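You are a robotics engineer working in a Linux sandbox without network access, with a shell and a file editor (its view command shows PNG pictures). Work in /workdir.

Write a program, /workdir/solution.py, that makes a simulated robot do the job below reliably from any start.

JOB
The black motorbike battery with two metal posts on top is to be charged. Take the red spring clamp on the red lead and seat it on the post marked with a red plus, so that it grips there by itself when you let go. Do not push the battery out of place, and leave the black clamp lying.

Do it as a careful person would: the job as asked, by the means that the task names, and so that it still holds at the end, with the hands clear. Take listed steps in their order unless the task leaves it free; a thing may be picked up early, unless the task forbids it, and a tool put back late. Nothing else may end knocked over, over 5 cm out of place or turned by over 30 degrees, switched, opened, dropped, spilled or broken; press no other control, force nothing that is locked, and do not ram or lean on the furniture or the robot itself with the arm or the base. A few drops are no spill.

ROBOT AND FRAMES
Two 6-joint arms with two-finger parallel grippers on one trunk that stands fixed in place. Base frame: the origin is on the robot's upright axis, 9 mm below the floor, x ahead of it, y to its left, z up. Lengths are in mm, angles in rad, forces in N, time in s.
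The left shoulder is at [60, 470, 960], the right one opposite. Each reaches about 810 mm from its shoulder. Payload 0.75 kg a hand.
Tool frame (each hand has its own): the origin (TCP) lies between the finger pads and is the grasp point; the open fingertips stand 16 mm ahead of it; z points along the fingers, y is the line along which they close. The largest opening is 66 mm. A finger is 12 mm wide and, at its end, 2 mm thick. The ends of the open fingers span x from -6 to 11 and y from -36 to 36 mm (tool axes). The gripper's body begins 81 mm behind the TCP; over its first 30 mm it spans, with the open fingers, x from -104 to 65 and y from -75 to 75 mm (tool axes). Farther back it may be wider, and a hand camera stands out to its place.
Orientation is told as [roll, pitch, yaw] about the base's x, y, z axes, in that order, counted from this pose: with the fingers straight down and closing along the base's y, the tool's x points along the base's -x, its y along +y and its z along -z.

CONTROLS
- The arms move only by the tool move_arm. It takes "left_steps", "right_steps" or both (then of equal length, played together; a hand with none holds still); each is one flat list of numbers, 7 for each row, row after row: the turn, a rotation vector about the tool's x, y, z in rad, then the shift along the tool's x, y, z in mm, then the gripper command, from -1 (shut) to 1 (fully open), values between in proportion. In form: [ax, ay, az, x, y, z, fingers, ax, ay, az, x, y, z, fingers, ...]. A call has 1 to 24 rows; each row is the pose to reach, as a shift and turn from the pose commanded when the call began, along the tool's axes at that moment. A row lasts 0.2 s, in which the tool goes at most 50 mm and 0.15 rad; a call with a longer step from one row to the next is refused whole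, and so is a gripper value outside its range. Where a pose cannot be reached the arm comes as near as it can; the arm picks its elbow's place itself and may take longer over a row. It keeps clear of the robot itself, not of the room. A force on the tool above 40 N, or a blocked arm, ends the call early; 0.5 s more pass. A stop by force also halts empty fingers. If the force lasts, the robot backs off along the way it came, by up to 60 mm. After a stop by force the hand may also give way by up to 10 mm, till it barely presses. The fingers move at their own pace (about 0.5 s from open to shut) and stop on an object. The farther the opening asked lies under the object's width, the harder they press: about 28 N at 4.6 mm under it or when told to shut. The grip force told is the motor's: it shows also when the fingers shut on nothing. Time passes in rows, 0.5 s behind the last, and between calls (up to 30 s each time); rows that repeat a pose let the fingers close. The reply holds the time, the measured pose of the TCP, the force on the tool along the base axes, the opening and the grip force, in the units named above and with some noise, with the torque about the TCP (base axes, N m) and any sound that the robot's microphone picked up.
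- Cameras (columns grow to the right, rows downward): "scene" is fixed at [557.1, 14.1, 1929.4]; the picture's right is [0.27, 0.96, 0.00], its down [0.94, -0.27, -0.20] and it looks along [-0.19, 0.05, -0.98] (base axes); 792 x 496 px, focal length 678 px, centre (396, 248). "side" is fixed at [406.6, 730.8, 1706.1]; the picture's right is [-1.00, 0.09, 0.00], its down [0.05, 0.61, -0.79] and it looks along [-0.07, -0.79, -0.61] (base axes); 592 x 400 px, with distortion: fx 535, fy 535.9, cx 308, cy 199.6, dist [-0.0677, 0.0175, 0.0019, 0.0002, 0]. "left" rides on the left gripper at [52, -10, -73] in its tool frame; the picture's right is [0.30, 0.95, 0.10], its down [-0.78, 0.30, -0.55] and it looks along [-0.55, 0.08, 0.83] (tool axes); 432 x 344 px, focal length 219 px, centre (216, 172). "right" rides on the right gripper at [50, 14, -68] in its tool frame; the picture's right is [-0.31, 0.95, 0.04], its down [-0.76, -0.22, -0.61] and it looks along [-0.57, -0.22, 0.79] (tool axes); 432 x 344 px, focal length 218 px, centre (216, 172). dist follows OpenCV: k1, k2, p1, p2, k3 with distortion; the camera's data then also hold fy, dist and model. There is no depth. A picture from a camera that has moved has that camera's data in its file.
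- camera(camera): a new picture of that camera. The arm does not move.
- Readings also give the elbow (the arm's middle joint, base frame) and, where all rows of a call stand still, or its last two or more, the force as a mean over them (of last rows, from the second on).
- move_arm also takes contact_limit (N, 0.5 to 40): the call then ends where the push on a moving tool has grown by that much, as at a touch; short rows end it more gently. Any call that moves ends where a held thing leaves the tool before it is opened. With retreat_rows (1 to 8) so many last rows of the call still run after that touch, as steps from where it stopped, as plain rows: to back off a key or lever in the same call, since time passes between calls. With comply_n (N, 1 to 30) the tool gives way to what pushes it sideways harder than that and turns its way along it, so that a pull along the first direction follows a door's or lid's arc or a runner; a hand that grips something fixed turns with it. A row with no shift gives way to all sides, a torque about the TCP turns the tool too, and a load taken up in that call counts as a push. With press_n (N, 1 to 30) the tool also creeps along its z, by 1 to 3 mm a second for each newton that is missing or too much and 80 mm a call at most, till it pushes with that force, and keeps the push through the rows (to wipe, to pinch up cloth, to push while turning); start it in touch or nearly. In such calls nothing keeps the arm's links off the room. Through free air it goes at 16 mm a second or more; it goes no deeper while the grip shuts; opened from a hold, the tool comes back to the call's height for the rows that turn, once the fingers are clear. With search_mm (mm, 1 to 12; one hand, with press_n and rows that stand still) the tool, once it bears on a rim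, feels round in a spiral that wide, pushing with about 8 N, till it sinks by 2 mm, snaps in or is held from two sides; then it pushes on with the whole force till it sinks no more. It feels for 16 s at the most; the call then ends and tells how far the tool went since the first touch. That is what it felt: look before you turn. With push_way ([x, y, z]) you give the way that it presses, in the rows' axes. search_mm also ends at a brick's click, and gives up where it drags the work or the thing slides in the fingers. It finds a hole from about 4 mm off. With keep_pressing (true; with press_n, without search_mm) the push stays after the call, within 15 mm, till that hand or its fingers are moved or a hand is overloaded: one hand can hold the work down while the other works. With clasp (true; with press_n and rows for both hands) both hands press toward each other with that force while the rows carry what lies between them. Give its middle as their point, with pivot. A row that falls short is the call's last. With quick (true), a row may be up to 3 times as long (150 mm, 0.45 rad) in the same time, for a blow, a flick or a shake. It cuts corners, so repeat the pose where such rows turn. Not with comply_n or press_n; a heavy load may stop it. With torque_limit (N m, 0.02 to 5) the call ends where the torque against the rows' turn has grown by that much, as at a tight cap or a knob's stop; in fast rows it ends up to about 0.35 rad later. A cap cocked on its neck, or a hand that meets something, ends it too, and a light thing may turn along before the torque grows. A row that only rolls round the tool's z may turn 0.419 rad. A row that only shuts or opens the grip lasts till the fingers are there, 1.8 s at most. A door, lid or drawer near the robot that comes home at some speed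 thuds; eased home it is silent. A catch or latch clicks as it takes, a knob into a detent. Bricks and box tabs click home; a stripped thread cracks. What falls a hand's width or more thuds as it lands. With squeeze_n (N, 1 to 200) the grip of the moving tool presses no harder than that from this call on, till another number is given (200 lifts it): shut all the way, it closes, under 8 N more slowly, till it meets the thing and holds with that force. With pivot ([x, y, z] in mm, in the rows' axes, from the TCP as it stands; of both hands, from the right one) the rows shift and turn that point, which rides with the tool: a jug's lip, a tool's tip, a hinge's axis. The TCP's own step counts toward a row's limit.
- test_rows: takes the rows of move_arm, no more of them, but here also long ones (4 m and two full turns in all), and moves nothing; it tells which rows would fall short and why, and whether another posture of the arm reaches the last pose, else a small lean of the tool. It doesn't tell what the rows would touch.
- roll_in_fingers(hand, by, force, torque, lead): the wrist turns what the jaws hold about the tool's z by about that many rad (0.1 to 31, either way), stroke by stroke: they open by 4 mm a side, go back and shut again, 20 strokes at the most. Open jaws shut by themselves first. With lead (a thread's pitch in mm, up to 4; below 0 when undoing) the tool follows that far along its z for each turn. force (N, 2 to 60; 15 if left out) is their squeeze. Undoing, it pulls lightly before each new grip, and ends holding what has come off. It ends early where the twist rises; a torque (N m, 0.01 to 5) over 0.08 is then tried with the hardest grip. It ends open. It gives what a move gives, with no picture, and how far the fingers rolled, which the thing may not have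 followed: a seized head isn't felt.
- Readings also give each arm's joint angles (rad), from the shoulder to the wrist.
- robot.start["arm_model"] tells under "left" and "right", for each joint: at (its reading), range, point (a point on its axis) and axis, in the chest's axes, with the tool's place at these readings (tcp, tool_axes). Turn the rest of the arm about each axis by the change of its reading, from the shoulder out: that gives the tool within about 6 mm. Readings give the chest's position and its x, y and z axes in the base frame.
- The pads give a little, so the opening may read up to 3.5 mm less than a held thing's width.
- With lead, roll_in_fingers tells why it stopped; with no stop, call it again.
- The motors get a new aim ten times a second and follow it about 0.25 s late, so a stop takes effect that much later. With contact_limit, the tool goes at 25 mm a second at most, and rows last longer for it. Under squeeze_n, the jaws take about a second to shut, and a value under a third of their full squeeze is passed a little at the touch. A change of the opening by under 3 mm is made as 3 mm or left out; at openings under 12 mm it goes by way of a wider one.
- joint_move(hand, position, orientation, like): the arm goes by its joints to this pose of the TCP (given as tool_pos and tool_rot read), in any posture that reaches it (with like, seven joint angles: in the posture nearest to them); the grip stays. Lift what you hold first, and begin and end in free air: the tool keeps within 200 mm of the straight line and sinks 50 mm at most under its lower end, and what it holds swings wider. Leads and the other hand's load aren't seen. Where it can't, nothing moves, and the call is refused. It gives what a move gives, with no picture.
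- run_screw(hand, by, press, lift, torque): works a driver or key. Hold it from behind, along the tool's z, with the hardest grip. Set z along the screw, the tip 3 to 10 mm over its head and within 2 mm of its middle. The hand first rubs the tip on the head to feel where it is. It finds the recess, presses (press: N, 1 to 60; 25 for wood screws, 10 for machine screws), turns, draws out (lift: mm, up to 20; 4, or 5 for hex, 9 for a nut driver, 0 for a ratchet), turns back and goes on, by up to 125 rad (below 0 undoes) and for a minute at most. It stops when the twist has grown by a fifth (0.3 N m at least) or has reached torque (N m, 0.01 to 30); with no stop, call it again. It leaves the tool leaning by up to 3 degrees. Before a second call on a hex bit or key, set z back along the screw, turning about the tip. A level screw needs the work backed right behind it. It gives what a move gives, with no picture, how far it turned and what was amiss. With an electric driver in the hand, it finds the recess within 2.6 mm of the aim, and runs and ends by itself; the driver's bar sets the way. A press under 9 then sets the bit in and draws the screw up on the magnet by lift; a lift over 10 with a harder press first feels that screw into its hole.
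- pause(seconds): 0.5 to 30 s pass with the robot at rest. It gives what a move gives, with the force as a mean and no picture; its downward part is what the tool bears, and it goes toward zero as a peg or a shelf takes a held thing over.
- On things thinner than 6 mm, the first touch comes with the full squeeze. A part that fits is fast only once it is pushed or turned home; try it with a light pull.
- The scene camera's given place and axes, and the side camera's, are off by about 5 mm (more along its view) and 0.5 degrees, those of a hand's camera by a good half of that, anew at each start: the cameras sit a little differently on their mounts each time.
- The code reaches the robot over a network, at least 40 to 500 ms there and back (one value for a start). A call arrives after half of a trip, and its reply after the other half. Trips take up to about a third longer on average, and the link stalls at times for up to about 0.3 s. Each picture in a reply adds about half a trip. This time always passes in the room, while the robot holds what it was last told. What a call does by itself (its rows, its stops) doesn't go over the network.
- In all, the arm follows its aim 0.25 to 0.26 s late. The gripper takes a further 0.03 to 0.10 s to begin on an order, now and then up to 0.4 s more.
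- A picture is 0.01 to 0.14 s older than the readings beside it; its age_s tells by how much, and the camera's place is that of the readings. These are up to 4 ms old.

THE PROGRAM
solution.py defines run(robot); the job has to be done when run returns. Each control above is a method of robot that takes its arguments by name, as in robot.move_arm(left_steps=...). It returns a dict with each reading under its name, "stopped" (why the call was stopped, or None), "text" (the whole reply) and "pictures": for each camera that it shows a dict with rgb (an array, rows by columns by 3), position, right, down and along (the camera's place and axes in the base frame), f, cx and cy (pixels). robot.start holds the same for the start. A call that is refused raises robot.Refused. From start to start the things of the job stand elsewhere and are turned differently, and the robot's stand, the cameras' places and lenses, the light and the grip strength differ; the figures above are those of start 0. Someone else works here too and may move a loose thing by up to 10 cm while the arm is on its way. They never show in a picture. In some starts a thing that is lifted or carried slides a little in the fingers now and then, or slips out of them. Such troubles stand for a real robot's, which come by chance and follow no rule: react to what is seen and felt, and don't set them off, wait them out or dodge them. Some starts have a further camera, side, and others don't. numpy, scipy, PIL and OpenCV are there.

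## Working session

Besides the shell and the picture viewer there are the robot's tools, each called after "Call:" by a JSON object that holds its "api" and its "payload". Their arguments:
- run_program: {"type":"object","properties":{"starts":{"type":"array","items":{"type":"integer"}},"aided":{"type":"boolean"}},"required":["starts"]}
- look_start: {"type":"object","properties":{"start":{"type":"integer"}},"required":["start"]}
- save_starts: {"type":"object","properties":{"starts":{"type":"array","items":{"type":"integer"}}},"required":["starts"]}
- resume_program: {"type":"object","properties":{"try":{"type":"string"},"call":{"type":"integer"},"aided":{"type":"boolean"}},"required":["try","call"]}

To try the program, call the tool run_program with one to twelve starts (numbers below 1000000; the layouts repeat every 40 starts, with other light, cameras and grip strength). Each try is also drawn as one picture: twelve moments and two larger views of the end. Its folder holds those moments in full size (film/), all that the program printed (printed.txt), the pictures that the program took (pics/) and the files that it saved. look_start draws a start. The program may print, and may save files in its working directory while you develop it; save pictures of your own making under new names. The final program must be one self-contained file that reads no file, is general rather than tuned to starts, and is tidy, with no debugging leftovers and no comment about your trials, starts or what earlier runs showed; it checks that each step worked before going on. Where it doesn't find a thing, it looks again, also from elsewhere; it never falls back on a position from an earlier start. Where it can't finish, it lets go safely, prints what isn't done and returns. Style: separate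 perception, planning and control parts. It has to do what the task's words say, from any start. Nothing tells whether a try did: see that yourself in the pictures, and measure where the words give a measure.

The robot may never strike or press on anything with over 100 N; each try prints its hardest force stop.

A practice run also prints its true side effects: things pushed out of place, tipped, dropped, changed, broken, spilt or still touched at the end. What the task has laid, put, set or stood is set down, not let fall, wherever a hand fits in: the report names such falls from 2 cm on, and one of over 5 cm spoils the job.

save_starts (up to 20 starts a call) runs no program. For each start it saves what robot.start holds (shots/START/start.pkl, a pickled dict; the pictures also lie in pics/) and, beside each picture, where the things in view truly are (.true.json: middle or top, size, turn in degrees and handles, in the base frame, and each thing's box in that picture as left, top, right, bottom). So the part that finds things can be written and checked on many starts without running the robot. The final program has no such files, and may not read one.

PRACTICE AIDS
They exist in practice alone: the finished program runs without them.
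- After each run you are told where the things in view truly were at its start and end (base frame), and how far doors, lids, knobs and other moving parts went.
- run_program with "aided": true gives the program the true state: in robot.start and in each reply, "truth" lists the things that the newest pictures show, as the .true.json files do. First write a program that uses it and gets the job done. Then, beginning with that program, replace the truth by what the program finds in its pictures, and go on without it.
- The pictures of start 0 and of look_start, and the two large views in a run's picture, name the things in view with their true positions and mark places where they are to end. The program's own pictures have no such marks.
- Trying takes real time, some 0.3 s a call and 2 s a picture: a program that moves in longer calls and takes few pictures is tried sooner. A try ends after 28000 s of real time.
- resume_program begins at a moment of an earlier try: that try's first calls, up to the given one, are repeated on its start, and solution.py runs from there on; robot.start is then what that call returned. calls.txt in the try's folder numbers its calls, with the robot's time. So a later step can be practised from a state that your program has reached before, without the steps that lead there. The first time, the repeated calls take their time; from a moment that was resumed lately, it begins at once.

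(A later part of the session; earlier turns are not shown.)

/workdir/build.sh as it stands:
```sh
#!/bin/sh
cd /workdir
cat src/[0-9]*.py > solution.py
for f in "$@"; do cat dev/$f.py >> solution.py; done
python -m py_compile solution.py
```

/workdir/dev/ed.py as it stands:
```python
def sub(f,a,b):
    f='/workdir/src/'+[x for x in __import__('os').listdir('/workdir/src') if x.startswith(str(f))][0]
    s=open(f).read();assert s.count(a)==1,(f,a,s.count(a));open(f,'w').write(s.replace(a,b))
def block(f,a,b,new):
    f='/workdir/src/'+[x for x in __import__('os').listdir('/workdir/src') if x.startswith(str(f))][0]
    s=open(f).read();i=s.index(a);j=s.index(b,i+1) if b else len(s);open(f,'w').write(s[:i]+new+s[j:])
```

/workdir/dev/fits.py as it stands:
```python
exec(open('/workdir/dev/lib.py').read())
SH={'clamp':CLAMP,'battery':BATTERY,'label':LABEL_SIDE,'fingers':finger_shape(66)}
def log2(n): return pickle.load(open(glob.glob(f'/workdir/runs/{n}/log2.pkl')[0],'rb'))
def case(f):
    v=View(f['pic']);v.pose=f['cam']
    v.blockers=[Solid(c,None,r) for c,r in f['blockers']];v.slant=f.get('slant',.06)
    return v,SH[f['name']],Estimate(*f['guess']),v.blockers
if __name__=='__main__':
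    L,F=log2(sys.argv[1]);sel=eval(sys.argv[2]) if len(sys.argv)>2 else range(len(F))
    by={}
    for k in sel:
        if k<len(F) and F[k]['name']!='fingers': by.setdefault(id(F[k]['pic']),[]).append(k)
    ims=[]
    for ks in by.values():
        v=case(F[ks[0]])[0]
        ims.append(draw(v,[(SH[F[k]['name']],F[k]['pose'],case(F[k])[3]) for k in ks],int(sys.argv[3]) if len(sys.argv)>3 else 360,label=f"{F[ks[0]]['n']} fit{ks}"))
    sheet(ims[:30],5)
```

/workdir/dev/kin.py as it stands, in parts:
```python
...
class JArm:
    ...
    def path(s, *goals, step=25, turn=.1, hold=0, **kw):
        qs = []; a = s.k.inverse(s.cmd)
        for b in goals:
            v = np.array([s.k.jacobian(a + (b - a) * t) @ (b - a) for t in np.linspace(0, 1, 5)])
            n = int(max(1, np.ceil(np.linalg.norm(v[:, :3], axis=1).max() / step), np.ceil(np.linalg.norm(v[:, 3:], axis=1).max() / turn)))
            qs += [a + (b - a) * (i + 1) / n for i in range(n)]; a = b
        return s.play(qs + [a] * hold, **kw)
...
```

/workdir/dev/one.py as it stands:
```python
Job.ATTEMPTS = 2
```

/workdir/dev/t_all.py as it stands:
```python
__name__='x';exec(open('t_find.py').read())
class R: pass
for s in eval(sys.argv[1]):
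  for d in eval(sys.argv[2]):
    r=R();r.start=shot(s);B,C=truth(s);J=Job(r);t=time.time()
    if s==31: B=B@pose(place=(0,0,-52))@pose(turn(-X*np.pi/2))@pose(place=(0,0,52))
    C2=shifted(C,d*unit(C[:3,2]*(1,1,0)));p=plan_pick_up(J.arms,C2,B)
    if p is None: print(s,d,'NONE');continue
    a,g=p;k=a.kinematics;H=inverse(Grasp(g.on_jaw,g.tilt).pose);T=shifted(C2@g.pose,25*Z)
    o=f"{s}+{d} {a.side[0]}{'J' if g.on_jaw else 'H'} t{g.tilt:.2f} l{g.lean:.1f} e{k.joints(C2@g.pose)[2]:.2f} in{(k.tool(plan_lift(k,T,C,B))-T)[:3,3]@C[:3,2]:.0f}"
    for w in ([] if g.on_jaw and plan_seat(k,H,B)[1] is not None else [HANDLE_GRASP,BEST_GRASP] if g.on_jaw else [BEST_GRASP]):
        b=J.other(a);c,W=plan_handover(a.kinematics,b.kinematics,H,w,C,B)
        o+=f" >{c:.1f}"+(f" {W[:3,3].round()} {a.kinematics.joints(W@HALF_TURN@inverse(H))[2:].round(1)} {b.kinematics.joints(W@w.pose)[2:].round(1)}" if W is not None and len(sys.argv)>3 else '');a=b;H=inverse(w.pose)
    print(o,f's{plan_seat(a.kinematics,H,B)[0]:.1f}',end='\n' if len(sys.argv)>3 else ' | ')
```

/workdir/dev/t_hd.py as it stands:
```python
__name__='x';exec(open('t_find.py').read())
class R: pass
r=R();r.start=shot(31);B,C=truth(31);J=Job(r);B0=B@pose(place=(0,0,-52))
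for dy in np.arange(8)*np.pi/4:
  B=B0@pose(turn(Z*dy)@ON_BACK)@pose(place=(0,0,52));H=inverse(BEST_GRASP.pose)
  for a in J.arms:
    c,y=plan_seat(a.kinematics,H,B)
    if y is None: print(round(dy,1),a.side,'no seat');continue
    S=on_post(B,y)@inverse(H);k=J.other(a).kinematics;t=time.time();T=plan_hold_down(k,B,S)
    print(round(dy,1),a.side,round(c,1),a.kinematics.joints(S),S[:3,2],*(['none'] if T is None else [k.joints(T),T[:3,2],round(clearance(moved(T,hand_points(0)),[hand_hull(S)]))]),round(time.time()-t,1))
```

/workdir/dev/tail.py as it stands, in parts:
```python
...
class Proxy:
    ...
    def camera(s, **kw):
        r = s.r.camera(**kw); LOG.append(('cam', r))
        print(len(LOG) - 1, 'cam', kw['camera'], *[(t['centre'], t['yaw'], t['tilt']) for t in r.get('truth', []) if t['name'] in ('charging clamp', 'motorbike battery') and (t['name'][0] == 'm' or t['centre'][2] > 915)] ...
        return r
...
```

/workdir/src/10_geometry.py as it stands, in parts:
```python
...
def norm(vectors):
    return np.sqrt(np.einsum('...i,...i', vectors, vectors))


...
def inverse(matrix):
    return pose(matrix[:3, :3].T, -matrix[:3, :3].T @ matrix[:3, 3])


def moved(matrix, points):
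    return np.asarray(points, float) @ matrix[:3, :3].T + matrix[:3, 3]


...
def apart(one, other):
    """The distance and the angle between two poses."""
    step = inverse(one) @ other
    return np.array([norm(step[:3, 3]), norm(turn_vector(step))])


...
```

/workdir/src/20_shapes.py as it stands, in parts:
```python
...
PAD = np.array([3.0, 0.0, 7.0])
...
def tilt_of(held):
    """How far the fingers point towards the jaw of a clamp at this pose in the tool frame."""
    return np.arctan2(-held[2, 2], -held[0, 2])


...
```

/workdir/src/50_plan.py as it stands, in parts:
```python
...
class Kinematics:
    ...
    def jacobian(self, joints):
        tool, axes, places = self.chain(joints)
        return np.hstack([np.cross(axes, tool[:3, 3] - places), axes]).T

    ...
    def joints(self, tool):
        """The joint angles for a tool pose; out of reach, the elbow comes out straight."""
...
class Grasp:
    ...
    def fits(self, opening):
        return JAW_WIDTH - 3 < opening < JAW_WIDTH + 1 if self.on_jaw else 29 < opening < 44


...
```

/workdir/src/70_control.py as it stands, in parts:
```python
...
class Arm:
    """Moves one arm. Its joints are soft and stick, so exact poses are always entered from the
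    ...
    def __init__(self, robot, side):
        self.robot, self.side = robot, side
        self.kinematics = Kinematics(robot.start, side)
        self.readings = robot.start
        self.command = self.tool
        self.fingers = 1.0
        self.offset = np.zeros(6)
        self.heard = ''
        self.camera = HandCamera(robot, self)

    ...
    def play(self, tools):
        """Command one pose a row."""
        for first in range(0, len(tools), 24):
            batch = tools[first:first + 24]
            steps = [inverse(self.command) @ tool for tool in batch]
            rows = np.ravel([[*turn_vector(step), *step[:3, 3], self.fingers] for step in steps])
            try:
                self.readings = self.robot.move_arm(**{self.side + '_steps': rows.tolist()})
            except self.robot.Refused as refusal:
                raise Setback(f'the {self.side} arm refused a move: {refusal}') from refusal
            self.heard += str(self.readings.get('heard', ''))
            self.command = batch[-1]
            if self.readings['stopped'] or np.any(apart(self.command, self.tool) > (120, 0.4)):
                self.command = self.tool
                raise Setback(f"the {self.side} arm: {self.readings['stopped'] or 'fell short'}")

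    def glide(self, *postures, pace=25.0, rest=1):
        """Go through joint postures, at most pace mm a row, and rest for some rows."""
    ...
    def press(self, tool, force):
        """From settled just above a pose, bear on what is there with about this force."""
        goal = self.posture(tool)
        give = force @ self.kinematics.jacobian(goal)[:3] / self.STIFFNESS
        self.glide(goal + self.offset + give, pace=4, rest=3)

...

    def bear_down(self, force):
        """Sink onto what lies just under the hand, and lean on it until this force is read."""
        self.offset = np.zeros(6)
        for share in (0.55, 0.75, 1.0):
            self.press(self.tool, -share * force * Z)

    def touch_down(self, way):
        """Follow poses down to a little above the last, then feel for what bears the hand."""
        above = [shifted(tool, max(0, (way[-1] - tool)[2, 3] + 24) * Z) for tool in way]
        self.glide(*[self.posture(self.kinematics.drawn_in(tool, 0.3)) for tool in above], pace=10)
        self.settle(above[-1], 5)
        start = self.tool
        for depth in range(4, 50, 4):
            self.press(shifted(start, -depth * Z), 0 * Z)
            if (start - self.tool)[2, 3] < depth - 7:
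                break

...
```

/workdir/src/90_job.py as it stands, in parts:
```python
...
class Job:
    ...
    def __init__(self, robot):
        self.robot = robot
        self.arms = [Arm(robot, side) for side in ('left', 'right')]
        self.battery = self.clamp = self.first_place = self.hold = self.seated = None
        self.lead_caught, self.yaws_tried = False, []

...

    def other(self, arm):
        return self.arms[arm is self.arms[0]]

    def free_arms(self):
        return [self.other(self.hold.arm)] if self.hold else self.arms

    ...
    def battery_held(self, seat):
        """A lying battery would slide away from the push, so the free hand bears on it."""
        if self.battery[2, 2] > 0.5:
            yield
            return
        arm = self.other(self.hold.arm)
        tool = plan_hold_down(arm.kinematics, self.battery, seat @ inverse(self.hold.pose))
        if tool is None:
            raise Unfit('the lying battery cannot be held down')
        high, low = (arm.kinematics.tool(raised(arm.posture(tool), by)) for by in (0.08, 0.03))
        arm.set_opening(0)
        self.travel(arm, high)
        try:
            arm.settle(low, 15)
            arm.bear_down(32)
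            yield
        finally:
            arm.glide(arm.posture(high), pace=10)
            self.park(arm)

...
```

Call:
{"api": "run_program", "payload": {"starts": [71,151,191], "aided": true}}

```text
start 71: the program ran to its end; ended at 951 s after 355 calls; force stops 9, the hardest at 51 N; side effects: none; picture: runs/050_start71/film.png
truly, at the start (base frame, mm): charging clamp middle [389.0, 149.0, 888.0], turned -80.0 degrees; motorbike battery middle [403.0, 43.0, 924.0], turned 91.0 degrees; charging clamp middle [383.0, 257.0, 888.0], turned -87.0 degrees; battery pack middle [441.0, -241.0, 907.0], turned -83.0 degrees; black charging lead middle [500.0, 337.0, 884.0]; red charging lead middle [572.0, 105.0, 884.0]; battery pack middle [566.0, -243.0, 907.0], turned -78.0 degrees; charger mode dial middle [667.0, 116.0, 966.0], turned to 0.0 degrees (shut 0.0, open 90.0); battery charger switch middle [663.0, 189.0, 938.0], turned to 0.0 degrees (shut 0.0, open 90.0)
truly, at the end (base frame, mm): charging clamp middle [404.0, 188.0, 888.0], turned -78.0 degrees; motorbike battery middle [395.0, 34.0, 924.0], turned 92.0 degrees; charging clamp middle [383.0, 257.0, 888.0], turned -87.0 degrees; red charging lead middle [536.0, 148.0, 884.0]; black charging lead middle [500.0, 337.0, 884.0]; battery charger switch middle [663.0, 189.0, 938.0], turned to 0.0 degrees (shut 0.0, open 90.0); charger mode dial middle [667.0, 116.0, 966.0], turned to 0.0 degrees (shut 0.0, open 90.0); electrics bench first drawer middle [561.0, 97.0, 762.0], slid to 0.0 (shut 0.0, open 440.0); electrics bench second drawer middle [559.0, 97.0, 656.0], slid to 0.0 (shut 0.0, open 440.0); clean spark plug middle [466.0, -511.0, 890.0], turned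 14.0 degrees
truly, parts that move: charger mode dial turns from 0 (shut) to 90 (open) degrees: 0 at the start, 0 to 0 on the way, 0 at the end; battery charger switch turns from 0 (shut) to 90 (open) degrees: 0 at the start, 0 to 0 on the way, 0 at the end; electrics bench first drawer slides from 0 (shut) to 440 (open) mm: 0 at the start, 0 to 0 on the way, 0 at the end; electrics bench second drawer slides from 0 (shut) to 440 (open) mm: 0 at the start, 0 to 0 on the way, 0 at the end; electrics bench third drawer slides from 0 (shut) to 440 (open) mm: 56 at the start, 56 to 56 on the way, 56 at the end; tool pack charger switch turns from 0 (shut) to 90 (open) degrees: 0 at the start, 0 to 0 on the way, 0 at the end; spark plug tester switch turns from 0 (shut) to 90 (open) degrees: 0 at the start, 0 to 0 on the way, 0 at the end; spark plug tester hood turns from 0 (shut) to 100 (open) degrees: -0 at the start, -0 to -0 on the way, -0 at the end

start 151: the program ran to its end; ended at 759 s after 290 calls; force stops 11, the hardest at 49 N; side effects: none; picture: runs/050_start151/film.png
truly, at the start (base frame, mm): charging clamp middle [389.0, 149.0, 888.0], turned -80.0 degrees; motorbike battery middle [403.0, 43.0, 924.0], turned 91.0 degrees; charging clamp middle [383.0, 257.0, 888.0], turned -87.0 degrees; clean spark plug middle [466.0, -511.0, 890.0], turned 14.0 degrees; sooty spark plug middle [542.0, -527.0, 890.0], turned -33.0 degrees; battery pack middle [441.0, -241.0, 907.0], turned -83.0 degrees; black charging lead middle [500.0, 337.0, 884.0]; red charging lead middle [572.0, 105.0, 884.0]; battery pack middle [566.0, -243.0, 907.0], turned -78.0 degrees; charger mode dial middle [667.0, 116.0, 966.0], turned to 0.0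 degrees (shut 0.0, open 90.0)
truly, at the end (base frame, mm): charging clamp middle [403.0, 185.0, 888.0], turned -75.0 degrees; motorbike battery middle [393.0, 30.0, 924.0], turned 90.0 degrees; red charging lead middle [449.0, 138.0, 903.0]; charging clamp middle [383.0, 257.0, 888.0], turned -87.0 degrees; black charging lead middle [500.0, 337.0, 884.0]; battery charger switch middle [663.0, 189.0, 938.0], turned to 0.0 degrees (shut 0.0, open 90.0); charger mode dial middle [667.0, 116.0, 966.0], turned to 0.0 degrees (shut 0.0, open 90.0); electrics bench first drawer middle [561.0, 97.0, 762.0], slid to 0.0 (shut 0.0, open 440.0); electrics bench second drawer middle [559.0, 97.0, 656.0], slid to 0.0 (shut 0.0, open 440.0); clean spark plug middle [466.0, -511.0, 890.0], turned 14.0 degrees
truly, parts that move: charger mode dial turns from 0 (shut) to 90 (open) degrees: 0 at the start, 0 to 0 on the way, 0 at the end; battery charger switch turns from 0 (shut) to 90 (open) degrees: 0 at the start, 0 to 0 on the way, 0 at the end; electrics bench first drawer slides from 0 (shut) to 440 (open) mm: 0 at the start, 0 to 0 on the way, 0 at the end; electrics bench second drawer slides from 0 (shut) to 440 (open) mm: 0 at the start, 0 to 0 on the way, 0 at the end; electrics bench third drawer slides from 0 (shut) to 440 (open) mm: 56 at the start, 56 to 56 on the way, 56 at the end; tool pack charger switch turns from 0 (shut) to 90 (open) degrees: 0 at the start, 0 to 0 on the way, 0 at the end; spark plug tester switch turns from 0 (shut) to 90 (open) degrees: 0 at the start, 0 to 0 on the way, 0 at the end; spark plug tester hood turns from 0 (shut) to 100 (open) degrees: -0 at the start, -0 to -0 on the way, -0 at the end

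start 191: the program ran to its end; ended at 876 s after 325 calls; force stops 7, the hardest at 49 N; side effects: none; picture: runs/050_start191/film.png
truly, at the start (base frame, mm): charging clamp middle [389.0, 149.0, 888.0], turned -80.0 degrees; motorbike battery middle [403.0, 43.0, 924.0], turned 91.0 degrees; charging clamp middle [383.0, 257.0, 888.0], turned -87.0 degrees; battery pack middle [441.0, -241.0, 907.0], turned -83.0 degrees; black charging lead middle [500.0, 337.0, 884.0]; red charging lead middle [572.0, 105.0, 884.0]; battery pack middle [566.0, -243.0, 907.0], turned -78.0 degrees; charger mode dial middle [667.0, 116.0, 966.0], turned to 0.0 degrees (shut 0.0, open 90.0); battery charger switch middle [663.0, 189.0, 938.0], turned to 0.0 degrees (shut 0.0, open 90.0)
truly, at the end (base frame, mm): charging clamp middle [414.0, 200.0, 888.0], turned -81.0 degrees; motorbike battery middle [398.0, 37.0, 924.0], turned 91.0 degrees; charging clamp middle [383.0, 257.0, 888.0], turned -87.0 degrees; red charging lead middle [520.0, 195.0, 884.0]; black charging lead middle [502.0, 339.0, 884.0]; battery charger switch middle [663.0, 189.0, 938.0], turned to 0.0 degrees (shut 0.0, open 90.0); electrics bench first drawer middle [561.0, 97.0, 762.0], slid to 0.0 (shut 0.0, open 440.0); charger mode dial middle [667.0, 116.0, 966.0], turned to 0.0 degrees (shut 0.0, open 90.0); clean spark plug middle [466.0, -511.0, 890.0], turned 14.0 degrees; electrics bench second drawer middle [559.0, 97.0, 656.0], slid to 0.0 (shut 0.0, open 440.0); sooty spark plug middle [542.0, -527.0, 890.0], turned -33.0 degrees; battery pack middle [441.0, -241.0, 907.0], turned -83.0 degrees
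truly, parts that move: charger mode dial turns from 0 (shut) to 90 (open) degrees: 0 at the start, 0 to 0 on the way, 0 at the end; battery charger switch turns from 0 (shut) to 90 (open) degrees: 0 at the start, 0 to 0 on the way, 0 at the end; electrics bench first drawer slides from 0 (shut) to 440 (open) mm: 0 at the start, 0 to 0 on the way, 0 at the end; electrics bench second drawer slides from 0 (shut) to 440 (open) mm: 0 at the start, 0 to 0 on the way, 0 at the end; electrics bench third drawer slides from 0 (shut) to 440 (open) mm: 56 at the start, 56 to 56 on the way, 56 at the end; tool pack charger switch turns from 0 (shut) to 90 (open) degrees: 0 at the start, 0 to 0 on the way, 0 at the end; spark plug tester switch turns from 0 (shut) to 90 (open) degrees: 0 at the start, 0 to 0 on the way, 0 at the end; spark plug tester hood turns from 0 (shut) to 100 (open) degrees: -0 at the start, -0 to -0 on the way, -0 at the end
```

```bash
cd /workdir; for d in $(ls -d runs/* | tail -3); do echo $d; grep -E "bear_down|Setback|push_on>press|stopped|TOUCH|grips" $d/printed.txt | sed 's/e,w [^F]*//; s/gap.*  / /' | cut -c1-115 | head -20; done
```

```text
runs/050_start151
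28 r bear_down>press 64.7 [434.3, 72.3, 981.3] F [-1.34, 0.16, 19.47]  
29 r bear_down>press 67.6 [434.5, 73.3, 984.5] F [3.4, 4.3, 2.2] gap 0.0 stopped in row 12 (right hand): the force 
Setback: the right arm: stopped in row 12 (right hand): the force on the tool passed its limit at 40 N (the reading
45 r bear_down>press 108.2 [426.3, 74.3, 984.5] F [6.46, 8.56, 16.41]  
46 r bear_down>press 112.0 [426.0, 73.4, 984.2] F [5.91, 10.92, 32.91]  
47 r bear_down>press 114.4 [427.1, 72.4, 986.1] F [-4.1, -6.7, -3.0] gap 0.0 stopped in row 9 (right hand): the for
Setback: the right arm: stopped in row 9 (right hand): the force on the tool passed its limit at 49 N (the readings
68 r bear_down>press 170.4 [428.3, 67.9, 981.9] F [-0.62, -2.16, 13.22]  
69 r bear_down>press 174.2 [428.3, 67.4, 981.9] F [-9.04, -10.55, 24.26]  
70 r bear_down>press 175.2 [430.0, 67.8, 984.8] F [-2.1, -2.4, -1.1] gap 0.0 stopped in row 3 (right hand): the for
Setback: the right arm: stopped in row 3 (right hand): the force on the tool passed its limit at 40 N (the readings
91 r bear_down>press 230.5 [433.5, 68.4, 985.8] F [15.2, 15.77, 23.09]  
92 r bear_down>press 232.8 [433.4, 68.5, 985.9] F [-6.9, -6.4, -1.3] gap 0.0 stopped in row 9 (right hand): the for
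Setback: the right arm: stopped in row 9 (right hand): the force on the tool passed its limit at 40 N (the readings
113 r bear_down>press 289.3 [430.4, 66.4, 981.4] F [-8.39, -9.8, 5.96]  
114 r bear_down>press 293.3 [430.5, 65.9, 981.3] F [-10.12, -10.25, 22.53]  
115 r bear_down>press 296.1 [429.6, 64.0, 981.3] F [-14.57, -14.5, 31.56]  
118 l line_up>settle 301.0 [284.5, 98.5, 940.8] F [6.5, -14.3, -2.8] gap 21.0 stopped in row 8 (right hand): the fo
Setback: the left arm: stopped in row 8 (right hand): the force on the tool passed its limit at 44 N (the readings 
Setback: the right arm: fell short.
runs/050_start191
30 r bear_down>press 76.4 [436.5, 73.4, 981.6] F [-10.12, -11.95, 11.14]  
31 r bear_down>press 80.0 [436.5, 72.9, 981.3] F [-12.85, -14.46, 23.08]  
32 r bear_down>press 82.6 [436.0, 72.4, 984.4] F [-2.35, 0.37, 38.94] gap 0.0 stopped in row 10 (right hand): the f
Setback: the right arm: stopped in row 10 (right hand): the force on the tool passed its limit at 47 N (the reading
48 r bear_down>press 125.5 [435.4, 71.7, 984.9] F [6.24, 7.91, 19.81]  
49 r bear_down>press 129.1 [434.5, 70.2, 985.0] F [-13.63, -15.46, 23.75]  
50 r bear_down>press 131.6 [433.2, 71.1, 987.0] F [-6.3, -6.1, -3.3] gap 0.0 stopped in row 9 (right hand): the for
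Setback: the right arm: stopped in row 9 (right hand): the force on the tool passed its limit at 49 N (the readings
Setback: the clamp has shifted too far between the fingers.
113 r bear_down>press 304.1 [435.2, 66.2, 982.1] F [8.61, 11.3, 21.78]  
114 r bear_down>press 307.7 [434.7, 65.0, 981.9] F [-12.0, -12.5, 23.56]  
115 r bear_down>press 309.1 [436.1, 65.1, 984.7] F [-3.0, -4.3, -1.8] gap 0.0 stopped in row 4 (right hand): the fo
Setback: the right arm: stopped in row 4 (right hand): the force on the tool passed its limit at 40 N (the readings
137 r bear_down>press 376.3 [435.6, 68.0, 983.9] F [1.54, 3.26, 17.06]  
138 r bear_down>press 379.2 [436.3, 67.6, 985.7] F [3.9, 2.2, 1.2] gap 0.0 stopped in row 11 (right hand): the forc
Setback: the right arm: stopped in row 11 (right hand): the force on the tool passed its limit at 40 N (the reading
Setback: the clamp has shifted too far between the fingers.
179 l pick_up>lift 478.6 [382.5, 194.5, 1003.8] F [-4.8, 3.0, -1.1] gap 0.0 stopped in row 5 (left hand): the held 
Setback: the left arm: stopped in row 5 (left hand): the held thing left the tool; the commanded pose is now the me
216 r bear_down>press 577.0 [433.6, 70.6, 985.3] F [13.8, 13.18, 25.48]  
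runs/050_start71
28 r bear_down>press 70.8 [435.3, 76.1, 981.7] F [-11.51, -15.02, 6.95]  
29 r bear_down>press 75.1 [435.4, 75.6, 981.7] F [-17.38, -20.71, 21.03]  
30 r bear_down>press 77.3 [434.5, 75.5, 984.5] F [-2.8, -2.7, -1.6] gap 0.0 stopped in row 8 (right hand): the forc
Setback: the right arm: stopped in row 8 (right hand): the force on the tool passed its limit at 43 N (the readings
46 r bear_down>press 119.4 [431.6, 71.4, 981.7] F [-1.71, -0.68, 11.29]  
47 r bear_down>press 123.6 [431.4, 70.4, 981.6] F [-6.43, -3.54, 27.27]  
48 r bear_down>press 125.8 [432.3, 69.6, 984.1] F [1.5, 1.6, 1.3] gap 0.0 stopped in row 8 (right hand): the force 
Setback: the right arm: stopped in row 8 (right hand): the force on the tool passed its limit at 51 N (the readings
69 r bear_down>press 183.1 [427.3, 71.2, 981.8] F [-2.23, -1.7, 11.21]  
70 r bear_down>press 187.2 [427.6, 70.9, 981.6] F [-5.26, -2.61, 27.8]  
71 r bear_down>press 189.6 [428.8, 70.2, 984.4] F [-0.5, -0.5, 0.4] gap 0.0 stopped in row 9 (right hand): the forc
Setback: the right arm: stopped in row 9 (right hand): the force on the tool passed its limit at 50 N (the readings
92 r bear_down>press 247.7 [431.2, 69.7, 985.8] F [2.05, 2.92, 13.8]  
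93 r bear_down>press 251.8 [431.5, 69.3, 985.6] F [-1.39, 1.49, 30.61]  
94 r bear_down>press 253.3 [430.5, 71.0, 988.6] F [-3.0, -2.5, -0.4] gap 0.0 stopped in row 5 (right hand): the for
Setback: the right arm: stopped in row 5 (right hand): the force on the tool passed its limit at 41 N (the readings
Setback: the clamp has shifted too far between the fingers.
157 r bear_down>press 415.8 [429.7, 67.6, 982.1] F [10.93, 14.18, 17.73]  
158 r bear_down>press 419.6 [431.1, 66.7, 984.4] F [4.91, 9.54, 32.35] gap 0.0 stopped in row 16 (right hand): the 
Setback: the right arm: stopped in row 16 (right hand): the force on the tool passed its limit at 40 N (the reading
```

```bash
cd /workdir; export OMP_NUM_THREADS=1 OPENBLAS_NUM_THREADS=1; cat > dev/two.py <<'E'
exec(open('/workdir/dev/fits.py').read().split("if __name__")[0])
L,F=log2(sys.argv[1])
for n in eval(sys.argv[2]):
    if n<len(L) and L[n][0]=='move': r=L[n][1];print(n,r['clock'],r['left_tool_pos'],r['left_force'],r['right_tool_pos'],r['right_force'],(r['stopped'] or '')[:30])
if len(sys.argv)>3: print(L[int(sys.argv[3])][1]['text'][:700])
E
python dev/two.py 050_start151 "(28,29,46,47,48,115,116,117,118,119)" 118; python dev/two.py 047_start31 "(43,44,56,59,69,99)"
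```

```text
28 64.7 [247.8, 109.0, 979.0] [0.2, 1.4, 4.0] [434.3, 72.3, 981.3] [-0.5, 1.9, 20.7] 
29 67.6 [247.8, 109.0, 979.0] [-0.1, 4.5, -1.0] [434.5, 73.3, 984.5] [3.4, 4.3, 2.2] stopped in row 12 (right hand)
46 112.0 [249.0, 97.1, 988.4] [0.2, 15.0, -4.0] [426.0, 73.4, 984.2] [6.3, 10.6, 33.6] 
47 114.4 [249.0, 97.0, 988.4] [0.8, 2.0, -1.5] [427.1, 72.4, 986.1] [-4.1, -6.7, -3.0] stopped in row 9 (right hand):
48 116.2 [249.0, 97.0, 988.4] [1.3, 2.4, 0.1] [425.6, 77.8, 1012.1] [11.8, 15.9, 0.3] 
115 296.1 [249.0, 112.2, 978.7] [1.0, -16.1, -2.1] [429.6, 64.0, 981.3] [-16.7, -16.1, 30.8] 
116 298.6 [278.5, 126.5, 970.6] [-7.1, 12.3, -2.1] [429.6, 63.9, 981.3] [-16.5, -17.4, 31.9] 
118 301.0 [284.5, 98.5, 940.8] [6.5, -14.3, -2.8] [429.6, 65.4, 984.4] [0.9, 0.8, 0.7] stopped in row 8 (right hand):
119 305.4 [284.1, 98.6, 940.4] [6.6, -13.8, -2.8] [422.9, 59.5, 1132.9] [11.2, 15.8, 3.9] 
clock: 301.0
left_tool_pos: [284.5, 98.5, 940.8]
left_tool_rot: [0.346, 0.49, -2.967]
left_force: [6.5, -14.3, -2.8]
left_moment: [-0.21, 0.04, -0.05]
left_finger_gap: 21.0
left_grip_force: 29.4
left_joint angles: [1.199, 0.079, 0.0, 2.007, -0.623, 0.686, -1.442]
left_elbow: [90.1, 392.9, 1254.0]
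right_tool_pos: [429.6, 65.4, 984.4]
right_tool_rot: [0.595, 0.094, -0.464]
right_force: [0.9, 0.8, 0.7]
right_moment: [0.28, -0.08, -0.06]
right_finger_gap: 0.0
right_grip_force: 0.1
right_joint angles: [0.909, 0.721, 0.0, 0.841, 0.222, 1.016, 1.34]
right_elbow: [209.0, -279.0, 1146.1]
left joints allow a turn about the tool's z of: [1.571, -4.363]
chest position: [-0.1, 0.0, 960.0]
chest axes: [[1
43 101.0 [251.1, 93.6, 988.3] [-0.7, 14.9, -3.2] [435.7, 65.1, 985.0] [-15.9, -19.2, 28.5] 
44 103.3 [274.3, 110.0, 974.4] [-5.8, 14.9, -2.6] [435.7, 65.1, 985.0] [-16.4, -20.2, 28.9] 
56 121.4 [315.3, 93.9, 945.1] [-15.3, 11.9, -1.3] [436.2, 65.1, 984.6] [-15.6, -18.6, 28.5] 
59 125.8 [315.7, 93.9, 945.0] [-25.5, 16.3, -2.6] [436.3, 65.0, 984.5] [-14.9, -18.6, 28.5] 
69 142.0 [318.3, 93.3, 943.1] [-22.7, 14.6, -2.7] [437.0, 64.4, 984.9] [-5.8, -9.3, 33.4] 
99 198.4 [322.7, 97.0, 946.8] [-23.8, 10.2, -3.0] [438.4, 64.3, 984.7] [-10.2, -14.3, 28.4] 
```

```bash
cd /workdir && export OMP_NUM_THREADS=1 OPENBLAS_NUM_THREADS=1; python - <<'E'
exec(open('dev/ed.py').read())
import re
block(70,"    def bear_down(","    def touch_down(",'''    def bear_down(self, tool, force):
        """From settled just above a pose, press on what is there until this force is read."""
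        push = -5 * Z
        for _ in range(6):
            self.press(tool, push)
            push = push + np.clip(0.5 * (self.force - force * Z), (-10, -10, -5), 10)

''')
sub(90,"arm.bear_down(32)","arm.bear_down(tool, 28)")
sub(70,"""            if self.readings['stopped'] or np.any(apart(self.command, self.tool) > (120, 0.4)):
                self.command = self.tool
""","""            if self.readings['stopped']:  # a stop makes both arms hold where they are
                self.other.readings = self.readings
                self.other.command = self.other.tool
            if self.readings['stopped'] or np.any(apart(self.command, self.tool) > (120, 0.4)):
                self.command = self.tool
""")
sub(70,"        self.robot, self.side = robot, side\n","        self.robot, self.side, self.other = robot, side, None\n")
sub(90,"""        self.arms = [Arm(robot, side) for side in ('left', 'right')]
""","""        self.arms = left, right = [Arm(robot, side) for side in ('left', 'right')]
        left.other, right.other = right, left
""")
block(90,"    def other(self, arm):","    def free_arms(","")
s=open('src/90_job.py').read();s=re.sub(r'self\.other\(([\w.]+)\)',r'\1.other',s);open('src/90_job.py','w').write(s)
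E
sed -i 's/J.other(a)/a.other/' dev/t_all.py dev/t_hd.py; grep -n "other" src/90_job.py | cut -c1-110; echo "Job.ATTEMPTS = 3" > dev/one.py; ./build.sh tail one touch shove
```

```text
44:        left.other, right.other = right, left
51:        return [self.hold.arm.other] if self.hold else self.arms
54:        found = [hand_hull(arm.other.tool)]
79:        """Views from the fixed cameras and the free hands, the arms in one place after another."""
181:            self.park(arm.other)
213:        """Hold the clamp upright for the other hand to take it with this grasp."""
214:        given, taker = self.hold, self.hold.arm.other
223:            raise Setback('the other hand did not get hold of the clamp')
231:            hold, other = self.hold, self.hold.arm.other
232:            self.park(other)
234:            seater, grasp = other, BEST_GRASP
298:        arm = self.hold.arm.other
```

Call:
{"api": "run_program", "payload": {"starts": [71,151,191], "aided": true}}

```text
start 71: the program ran to its end; ended at 374 s after 187 calls; force stops 1, the hardest at 40 N; side effects: none; picture: runs/051_start71/film.png
truly, at the start (base frame, mm): charging clamp middle [389.0, 149.0, 888.0], turned -80.0 degrees; motorbike battery middle [403.0, 43.0, 924.0], turned 91.0 degrees; charging clamp middle [383.0, 257.0, 888.0], turned -87.0 degrees; battery pack middle [441.0, -241.0, 907.0], turned -83.0 degrees; black charging lead middle [500.0, 337.0, 884.0]; red charging lead middle [572.0, 105.0, 884.0]; battery pack middle [566.0, -243.0, 907.0], turned -78.0 degrees; charger mode dial middle [667.0, 116.0, 966.0], turned to 0.0 degrees (shut 0.0, open 90.0); battery charger switch middle [663.0, 189.0, 938.0], turned to 0.0 degrees (shut 0.0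, open 90.0)
truly, at the end (base frame, mm): charging clamp middle [310.0, 101.0, 924.0], turned 86.0 degrees; motorbike battery middle [417.0, 40.0, 924.0], turned 86.0 degrees; clean spark plug middle [466.0, -511.0, 890.0], turned 14.0 degrees; charging clamp middle [383.0, 257.0, 888.0], turned -87.0 degrees; black charging lead middle [500.0, 337.0, 884.0]; sooty spark plug middle [542.0, -527.0, 890.0], turned -33.0 degrees; battery pack middle [441.0, -241.0, 907.0], turned -83.0 degrees
truly, parts that move: charger mode dial turns from 0 (shut) to 90 (open) degrees: 0 at the start, 0 to 0 on the way, 0 at the end; battery charger switch turns from 0 (shut) to 90 (open) degrees: 0 at the start, 0 to 0 on the way, 0 at the end; electrics bench first drawer slides from 0 (shut) to 440 (open) mm: 0 at the start, 0 to 0 on the way, 0 at the end; electrics bench second drawer slides from 0 (shut) to 440 (open) mm: 0 at the start, 0 to 0 on the way, 0 at the end; electrics bench third drawer slides from 0 (shut) to 440 (open) mm: 56 at the start, 56 to 56 on the way, 56 at the end; tool pack charger switch turns from 0 (shut) to 90 (open) degrees: 0 at the start, 0 to 0 on the way, 0 at the end; injectors drawer slides from 0 (shut) to 133 (open) mm: 0 at the start, 0 to 0 on the way, 0 at the end; spark plug tester switch turns from 0 (shut) to 90 (open) degrees: 0 at the start, 0 to 0 on the way, 0 at the end

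start 151: the program ran to its end; ended at 225 s after 95 calls; force stops 3, the hardest at 44 N; side effects: none; picture: runs/051_start151/film.png
truly, at the start (base frame, mm): charging clamp middle [389.0, 149.0, 888.0], turned -80.0 degrees; motorbike battery middle [403.0, 43.0, 924.0], turned 91.0 degrees; charging clamp middle [383.0, 257.0, 888.0], turned -87.0 degrees; clean spark plug middle [466.0, -511.0, 890.0], turned 14.0 degrees; sooty spark plug middle [542.0, -527.0, 890.0], turned -33.0 degrees; battery pack middle [441.0, -241.0, 907.0], turned -83.0 degrees; black charging lead middle [500.0, 337.0, 884.0]; red charging lead middle [572.0, 105.0, 884.0]; battery pack middle [566.0, -243.0, 907.0], turned -78.0 degrees; charger mode dial middle [667.0, 116.0, 966.0], turned to 0.0 degrees (shut 0.0, open 90.0)
truly, at the end (base frame, mm): charging clamp middle [410.0, 191.0, 888.0], turned -46.0 degrees; motorbike battery middle [401.0, 41.0, 924.0], turned 91.0 degrees; charging clamp middle [383.0, 257.0, 888.0], turned -86.0 degrees; red charging lead middle [504.0, 213.0, 885.0]; black charging lead middle [500.0, 338.0, 884.0]; battery charger switch middle [663.0, 189.0, 938.0], turned to 0.0 degrees (shut 0.0, open 90.0); charger mode dial middle [667.0, 116.0, 966.0], turned to 0.0 degrees (shut 0.0, open 90.0); electrics bench first drawer middle [561.0, 97.0, 762.0], slid to 0.0 (shut 0.0, open 440.0); electrics bench second drawer middle [559.0, 97.0, 656.0], slid to 0.0 (shut 0.0, open 440.0); battery pack middle [441.0, -241.0, 907.0], turned -83.0 degrees; clean spark plug middle [466.0, -511.0, 890.0], turned 14.0 degrees; electrics bench third drawer middle [501.0, 94.0, 540.0], slid to 56.0 (shut 0.0, open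 440.0); tool pack charger switch middle [683.0, -161.0, 938.0], turned to 0.0 degrees (shut 0.0, open 90.0)
truly, parts that move: charger mode dial turns from 0 (shut) to 90 (open) degrees: 0 at the start, 0 to 0 on the way, 0 at the end; battery charger switch turns from 0 (shut) to 90 (open) degrees: 0 at the start, 0 to 0 on the way, 0 at the end; electrics bench first drawer slides from 0 (shut) to 440 (open) mm: 0 at the start, 0 to 0 on the way, 0 at the end; electrics bench second drawer slides from 0 (shut) to 440 (open) mm: 0 at the start, 0 to 0 on the way, 0 at the end; electrics bench third drawer slides from 0 (shut) to 440 (open) mm: 56 at the start, 56 to 56 on the way, 56 at the end; tool pack charger switch turns from 0 (shut) to 90 (open) degrees: 0 at the start, 0 to 0 on the way, 0 at the end; spark plug tester switch turns from 0 (shut) to 90 (open) degrees: 0 at the start, 0 to 0 on the way, 0 at the end; spark plug tester hood turns from 0 (shut) to 100 (open) degrees: -0 at the start, -0 to -0 on the way, -0 at the end

start 191: the program ran to its end; ended at 201 s after 89 calls; force stops 1, the hardest at 40 N; side effects: none; picture: runs/051_start191/film.png
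truly, at the start (base frame, mm): charging clamp middle [389.0, 149.0, 888.0], turned -80.0 degrees; motorbike battery middle [403.0, 43.0, 924.0], turned 91.0 degrees; charging clamp middle [383.0, 257.0, 888.0], turned -87.0 degrees; battery pack middle [441.0, -241.0, 907.0], turned -83.0 degrees; black charging lead middle [500.0, 337.0, 884.0]; red charging lead middle [572.0, 105.0, 884.0]; battery pack middle [566.0, -243.0, 907.0], turned -78.0 degrees; charger mode dial middle [667.0, 116.0, 966.0], turned to 0.0 degrees (shut 0.0, open 90.0); battery charger switch middle [663.0, 189.0, 938.0], turned to 0.0 degrees (shut 0.0, open 90.0)
truly, at the end (base frame, mm): charging clamp middle [413.0, 195.0, 891.0], turned -49.0 degrees; motorbike battery middle [403.0, 43.0, 924.0], turned 91.0 degrees; charging clamp middle [383.0, 257.0, 888.0], turned -87.0 degrees; red charging lead middle [531.0, 167.0, 885.0]; black charging lead middle [500.0, 338.0, 884.0]; battery charger switch middle [663.0, 189.0, 938.0], turned to 0.0 degrees (shut 0.0, open 90.0); charger mode dial middle [667.0, 116.0, 966.0], turned to 0.0 degrees (shut 0.0, open 90.0); electrics bench first drawer middle [561.0, 97.0, 762.0], slid to 0.0 (shut 0.0, open 440.0); electrics bench second drawer middle [559.0, 97.0, 656.0], slid to 0.0 (shut 0.0, open 440.0); clean spark plug middle [466.0, -511.0, 890.0], turned 14.0 degrees; battery pack middle [441.0, -241.0, 907.0], turned -83.0 degrees
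truly, parts that move: charger mode dial turns from 0 (shut) to 90 (open) degrees: 0 at the start, 0 to 0 on the way, 0 at the end; battery charger switch turns from 0 (shut) to 90 (open) degrees: 0 at the start, 0 to 0 on the way, 0 at the end; electrics bench first drawer slides from 0 (shut) to 440 (open) mm: 0 at the start, 0 to 0 on the way, 0 at the end; electrics bench second drawer slides from 0 (shut) to 440 (open) mm: 0 at the start, 0 to 0 on the way, 0 at the end; electrics bench third drawer slides from 0 (shut) to 440 (open) mm: 56 at the start, 56 to 56 on the way, 56 at the end; tool pack charger switch turns from 0 (shut) to 90 (open) degrees: 0 at the start, 0 to 0 on the way, 0 at the end; spark plug tester switch turns from 0 (shut) to 90 (open) degrees: 0 at the start, 0 to 0 on the way, 0 at the end; spark plug tester hood turns from 0 (shut) to 100 (open) degrees: -0 at the start, -0 to -0 on the way, -0 at the end
```

```bash
cd /workdir; for d in $(ls -d runs/* | tail -3); do echo $d; grep -E "bear_down|Setback|push_on>press|stopped|TOUCH|grips" $d/printed.txt | sed 's/e,w [^F]*//; s/gap.*  / /; s/>press//' | cut -c1-105 | head -22; done
```

```text
runs/051_start151
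30 r bear_down 63.6 [434.7, 74.3, 981.4] F [2.14, 2.69, 16.01]  
31 r bear_down 65.8 [435.0, 74.4, 981.2] F [8.43, 9.26, 26.85]  
32 r bear_down 67.5 [435.6, 75.1, 981.3] F [-8.21, -9.09, 19.33]  
33 r bear_down 69.9 [435.7, 75.0, 981.3] F [-7.51, -9.22, 21.68]  
34 r bear_down 71.9 [435.9, 74.9, 981.2] F [-2.2, -1.0, 27.6]  
35 r bear_down 73.0 [435.8, 75.7, 984.8] F [17.46, 21.37, 36.53] gap 0.0 stopped in row 3 (right hand): t
Setback: the right arm: stopped in row 3 (right hand): the force on the tool passed its limit at 40 N (th
51 r bear_down 113.0 [433.9, 76.5, 984.9] F [-16.43, -22.35, 5.95]  
52 r bear_down 115.7 [433.7, 75.8, 985.1] F [12.92, 16.07, 21.54]  
53 r bear_down 117.5 [433.9, 76.0, 985.0] F [0.77, -0.32, 23.32]  
54 r bear_down 119.3 [433.9, 76.1, 985.0] F [-17.28, -23.23, 17.84]  
55 r bear_down 121.0 [432.8, 77.0, 987.2] F [-2.6, -3.0, -0.7] gap 0.0 stopped in row 6 (right hand): the
Setback: the right arm: stopped in row 6 (right hand): the force on the tool passed its limit at 44 N (th
76 r bear_down 176.8 [433.6, 72.2, 981.9] F [-14.49, -19.38, 7.63]  
77 r bear_down 178.7 [434.7, 71.8, 984.6] F [-4.5, -5.7, -1.4] gap 0.0 stopped in row 7 (right hand): the
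Setback: the right arm: stopped in row 7 (right hand): the force on the tool passed its limit at 40 N (th
runs/051_start191
18 l pick_up>lift 39.9 [358.4, 148.5, 1008.2] F [-0.1, -1.3, 0.3] gap 0.0 stopped in row 5 (left hand): t
Setback: the left arm: stopped in row 5 (left hand): the held thing left the tool; the commanded pose is 
38 l pick_up>lift 77.3 [341.9, 151.0, 1029.2] F [-2.1, 0.8, -1.8] gap 0.0 stopped in row 5 (left hand): t
Setback: the left arm: stopped in row 5 (left hand): the held thing left the tool; the commanded pose is 
70 r bear_down 148.2 [440.9, 75.3, 981.0] F [1.71, 1.19, 18.75]  
71 r bear_down 150.5 [441.1, 75.2, 981.1] F [-15.21, -18.66, 16.55]  
72 r bear_down 153.2 [440.1, 73.8, 981.5] F [8.7, 11.77, 27.75]  
73 r bear_down 154.9 [440.9, 74.5, 984.5] F [-0.82, -1.28, 27.71] gap 0.0 stopped in row 5 (right hand): 
Setback: the right arm: stopped in row 5 (right hand): the force on the tool passed its limit at 40 N (th
runs/051_start71
18 l pick_up>lift 38.5 [357.9, 145.5, 1007.8] F [-3.2, 3.0, -2.8] gap 0.0 stopped in row 5 (left hand): t
Setback: the left arm: stopped in row 5 (left hand): the held thing left the tool; the commanded pose is 
50 r bear_down 108.0 [438.8, 78.9, 981.3] F [5.14, 6.97, 13.45]  
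51 r bear_down 110.3 [439.3, 79.7, 981.4] F [-5.11, -6.55, 15.38]  
52 r bear_down 112.5 [439.5, 80.2, 984.6] F [15.08, 22.34, 29.88] gap 0.0 stopped in row 8 (right hand): 
Setback: the right arm: stopped in row 8 (right hand): the force on the tool passed its limit at 40 N (th
68 r bear_down 154.7 [437.4, 76.5, 981.5] F [-6.99, -7.82, 10.3]  
69 r bear_down 157.2 [435.4, 76.1, 981.6] F [-4.54, -5.03, 17.53]  
70 r bear_down 159.7 [432.1, 76.4, 981.5] F [5.03, 5.81, 29.89]  
71 r bear_down 161.5 [432.6, 76.0, 981.6] F [-10.2, -12.21, 22.5]  
72 r bear_down 163.8 [430.3, 77.1, 981.4] F [5.5, 6.56, 31.96]  
73 r bear_down 165.6 [430.1, 77.1, 981.6] F [-10.09, -10.69, 22.99]  
TOUCH l true [0.2 0. ] drift [-0.1 -0.1 -0.5] tilts 90,90 yaws 91.0,91.0 at [403.0, 43.0, 924.0]
85 l push_on 183.8 [314.1, 93.2, 943.1] F [-10.04, 18.36, -2.47]  
TOUCH l true [-1.8  3. ] drift [-0.4  0.1 -1.2] tilts 90,90 yaws 90.0,90.0 at [403.0, 43.0, 924.0]
99 l push_on 210.2 [319.3, 92.5, 942.3] F [-16.58, 9.61, -0.14]  
100 l push_on 212.1 [322.2, 92.5, 942.5] F [-23.65, 13.08, -1.95]  
101 l push_on 214.8 [318.9, 92.5, 942.0] F [-4.87, 9.33, -2.24]  
TOUCH l true [-2.7  2. ] drift [-0.2  0.8  0.5] tilts 95,90 yaws 89.0,89.0 at [406.0, 42.0, 924.0]
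110 l push_on 230.0 [320.9, 92.0, 945.8] F [-20.75, 16.26, -3.56]  
111 l push_on 232.1 [320.7, 91.8, 945.9] F [-7.6, 11.64, -2.21]  
TOUCH l true [ 1.2 -1. ] drift [-0.3  0.1 -0.5] tilts 90,90 yaws 89.0,89.0 at [406.0, 42.0, 924.0]
```

```bash
cd /workdir; export OMP_NUM_THREADS=1 OPENBLAS_NUM_THREADS=1; cat > dev/lifts.py <<'E'
exec(open('/workdir/dev/fits.py').read().split("if __name__")[0])
import os
class R: pass
for pat in sys.argv[1:]:
 for d in sorted(glob.glob(f'/workdir/runs/{pat}')):
  if not os.path.exists(d+'/log2.pkl'): continue
  L,F=log2(d.split('/')[-1]);r=R();r.start=L[0][1];A={}
  txt={int(l.split()[0]):l.strip() for l in open(d+'/printed.txt') if l[0].isdigit()}
  for n,l in txt.items():
    if '>lift' in l and '>lift' in txt.get(n-2,''):
        cam=list(L[n-1][1]['pictures'])[0]
        if cam not in A: A[cam]=Arm(r,cam)
        fs=[f for f in F if f['n']==n-1 and f['name']=='clamp'];f=max(fs,key=lambda f:f['support'][0]);h=A[cam].camera.mount@inverse(f['cam'])@f['pose']
        print(d[14:],n,cam[0],f"tilt {tilt_of(h):.2f} pad {moved(inverse(h),PAD).round(1)} gap",L[n-3][1][cam+'_finger_gap'],L[n-2][1][cam+'_finger_gap'],'grip',L[n-2][1][cam+'_grip_force'],(L[n][1]['stopped'] or '')[8:17])
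E
python dev/lifts.py "04[6-9]*" "05*"
```

```text
046_start31 32 l tilt 0.46 pad [3.  0.5 7.8] gap 20.8 20.8 grip 31.4 
046_start71 28 l tilt 0.36 pad [11.5 -0.1  7.9] gap 23.6 21.4 grip 33.4 
047_start31 17 l tilt 0.37 pad [10.  -0.4  8.8] gap 23.6 21.6 grip 26.2 
047_start71 18 l tilt 0.41 pad [12.  -0.2 10.1] gap 23.6 21.7 grip 32.5 
048_start111 19 l tilt 0.56 pad [ 6.7 -0.   6.9] gap 22.8 21.3 grip 27.9 
048_start71 18 l tilt 0.41 pad [11.7 -0.3  9.5] gap 23.6 21.7 grip 32.5 
049_start111 19 l tilt 0.45 pad [3.9 0.1 7. ] gap 21.3 21.3 grip 32.8 
049_start71 28 l tilt 0.32 pad [4.5 0.2 6.8] gap 20.8 20.8 grip 32.6 in row 6 
050_start151 18 l tilt 0.47 pad [5.4 0.4 8. ] gap 21.0 21.0 grip 29.1 
050_start191 20 l tilt 0.41 pad [10.3 -0.3  9.1] gap 24.0 21.4 grip 29.7 
050_start191 96 l tilt 0.30 pad [1.1 0.2 8.3] gap 20.9 20.9 grip 29.4 
050_start191 179 l tilt 0.34 pad [9.  0.4 7.7] gap 21.1 21.0 grip 29.6 in row 5 
050_start191 199 l tilt 0.39 pad [3.6 0.5 9.4] gap 21.2 21.2 grip 29.7 
050_start191 304 l tilt 0.36 pad [3.4 0.3 7.7] gap 21.0 21.0 grip 29.9 
050_start71 18 l tilt 0.36 pad [4.9 0.4 9.5] gap 21.1 21.1 grip 32.5 
050_start71 140 l tilt 0.30 pad [2.4 0.  7.9] gap 20.8 20.8 grip 33.0 
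050_start71 228 l tilt 0.30 pad [0.8 0.1 8.9] gap 21.1 21.1 grip 32.7 
050_start71 294 l tilt 0.31 pad [0.9 0.4 7. ] gap 21.1 21.1 grip 33.2 
051_start151 20 l tilt 0.45 pad [5.  0.1 8.2] gap 21.0 21.0 grip 29.4 
051_start191 18 l tilt 0.40 pad [10.3 -0.2  8.4] gap 23.9 21.3 grip 29.7 in row 5 
051_start191 38 l tilt 0.33 pad [10.5 -0.4  9.1] gap 23.5 21.8 grip 29.7 in row 5 
051_start191 60 l tilt 0.41 pad [11.6 -0.4  8. ] gap 23.2 21.7 grip 30.5 
051_start71 18 l tilt 0.37 pad [5.4 0.  8.5] gap 21.1 21.1 grip 32.8 in row 5 
051_start71 40 l tilt 0.40 pad [11.3 -0.   8.8] gap 24.2 21.4 grip 33.3 
```

```bash
cd /workdir && export OMP_NUM_THREADS=1 OPENBLAS_NUM_THREADS=1; python - <<'E'
exec(open('dev/ed.py').read())
block(70,"    def bear_down(","    def touch_down(",'''    def bear_down(self, force):
        """Press ever harder on what is just under the hand, until this force is read. The elbow
        is left to yield, which keeps its friction steady in the readings."""
        aim = self.kinematics.joints(self.command)
        step = 4 * self.kinematics.jacobian(aim)[2] / self.STIFFNESS * (1, 1, 0, 1, 1, 1)
        for count in range(2, 14):
            self.glide(aim - count * step, pace=4, rest=3)
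            if norm(self.force) > force:
                break

''')
sub(90,"arm.bear_down(tool, 28)","arm.bear_down(30)")
E
./build.sh tail one touch shove;  grep -E "Setback|push_on>press|stopped|TOUCH|grips|cam scene" runs/051_start71/printed.txt | sed 's/e,w [^F]*//; s/gap.*  / /; s/>press//' | cut -c1-105 | tail -32
```

```text
119 l push_on 245.0 [322.2, 95.5, 945.5] F [-21.29, 15.15, -4.38]  
120 l push_on 247.2 [321.8, 95.1, 945.6] F [-0.97, -0.17, 1.83]  
TOUCH l true [-1.7  2. ] drift [ 0.2 -0.  -1.8] tilts 90,90 yaws 89.0,89.0 at [406.0, 42.0, 924.0]
128 l push_on 259.8 [323.6, 92.5, 943.7] F [-14.35, 7.4, 2.71]  
129 l push_on 261.7 [325.2, 91.9, 943.9] F [-22.73, 11.34, 0.19]  
130 l push_on 263.2 [327.1, 91.7, 944.0] F [-18.0, 4.32, 2.55]  
131 l push_on 265.1 [332.7, 93.0, 944.8] F [-26.86, 14.36, -3.18]  
132 l push_on 268.2 [327.2, 90.5, 944.6] F [3.71, -4.47, 2.32]  
TOUCH l true [ 1.3 -3. ] drift [-0.4 -0.1 -3. ] tilts 91,90 yaws 88.0,88.0 at [413.0, 41.0, 924.0]
144 l push_on 290.5 [331.9, 96.5, 949.0] F [-20.05, 18.28, -2.67]  
145 l push_on 292.6 [331.7, 96.2, 949.1] F [-2.75, 4.65, 1.2]  
TOUCH l true [3.4 2. ] drift [ 0.1 -0.1 -3.5] tilts 91,90 yaws 88.0,88.0 at [413.0, 41.0, 924.0]
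155 l push_on 310.4 [332.2, 98.9, 943.6] F [-19.95, 11.94, -0.26]  
156 l push_on 312.1 [332.6, 98.8, 943.7] F [-22.86, 12.54, -0.02]  
157 l push_on 314.8 [329.8, 97.3, 943.4] F [-3.74, 5.39, -0.54]  
TOUCH l true [0.3 0. ] drift [-0.1  0.5 -2.1] tilts 91,90 yaws 88.0,88.0 at [413.0, 41.0, 924.0]
165 l push_on 327.6 [330.9, 96.4, 944.6] F [-17.2, 7.78, 0.61]  
166 l push_on 329.5 [332.1, 96.2, 944.5] F [-23.79, 10.35, -1.41]  snap
167 l push_on 332.5 [331.6, 95.9, 944.7] F [-2.61, 7.11, -3.5]  
168 l push_on 334.8 [331.9, 96.1, 944.6] F [-16.71, 12.22, -5.0]  
169 cam scene ([303.0, 99.0, 924.0], 88.0, 90) ([413.0, 41.0, 924.0], 88.0, 90)
170 l push_on 336.8 [332.0, 96.2, 944.6] F [-20.56, 9.72, -1.93]  
171 cam scene ([303.0, 99.0, 924.0], 88.0, 90) ([413.0, 41.0, 924.0], 88.0, 90)
172 l push_on 338.8 [332.1, 96.2, 944.5] F [-25.36, 11.04, -1.59]  
173 cam scene ([303.0, 99.0, 924.0], 88.0, 90) ([413.0, 41.0, 924.0], 88.0, 90)
174 l push_on 340.9 [336.1, 96.6, 944.4] F [-27.24, 11.21, -3.29]  
175 cam scene ([307.0, 100.0, 924.0], 87.0, 90) ([415.0, 40.0, 924.0], 87.0, 90)
176 l push_on 342.9 [338.4, 97.0, 944.2] F [-29.61, 11.25, -3.13]  
177 cam scene ([310.0, 101.0, 924.0], 86.0, 90) ([417.0, 39.0, 924.0], 86.0, 90)
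178 l push_on 346.7 [337.7, 96.9, 944.5] F [6.59, -2.85, -1.85]  
179 cam scene ([310.0, 101.0, 924.0], 86.0, 90) ([417.0, 39.0, 924.0], 86.0, 90)
The red clamp grips the plus post.
```

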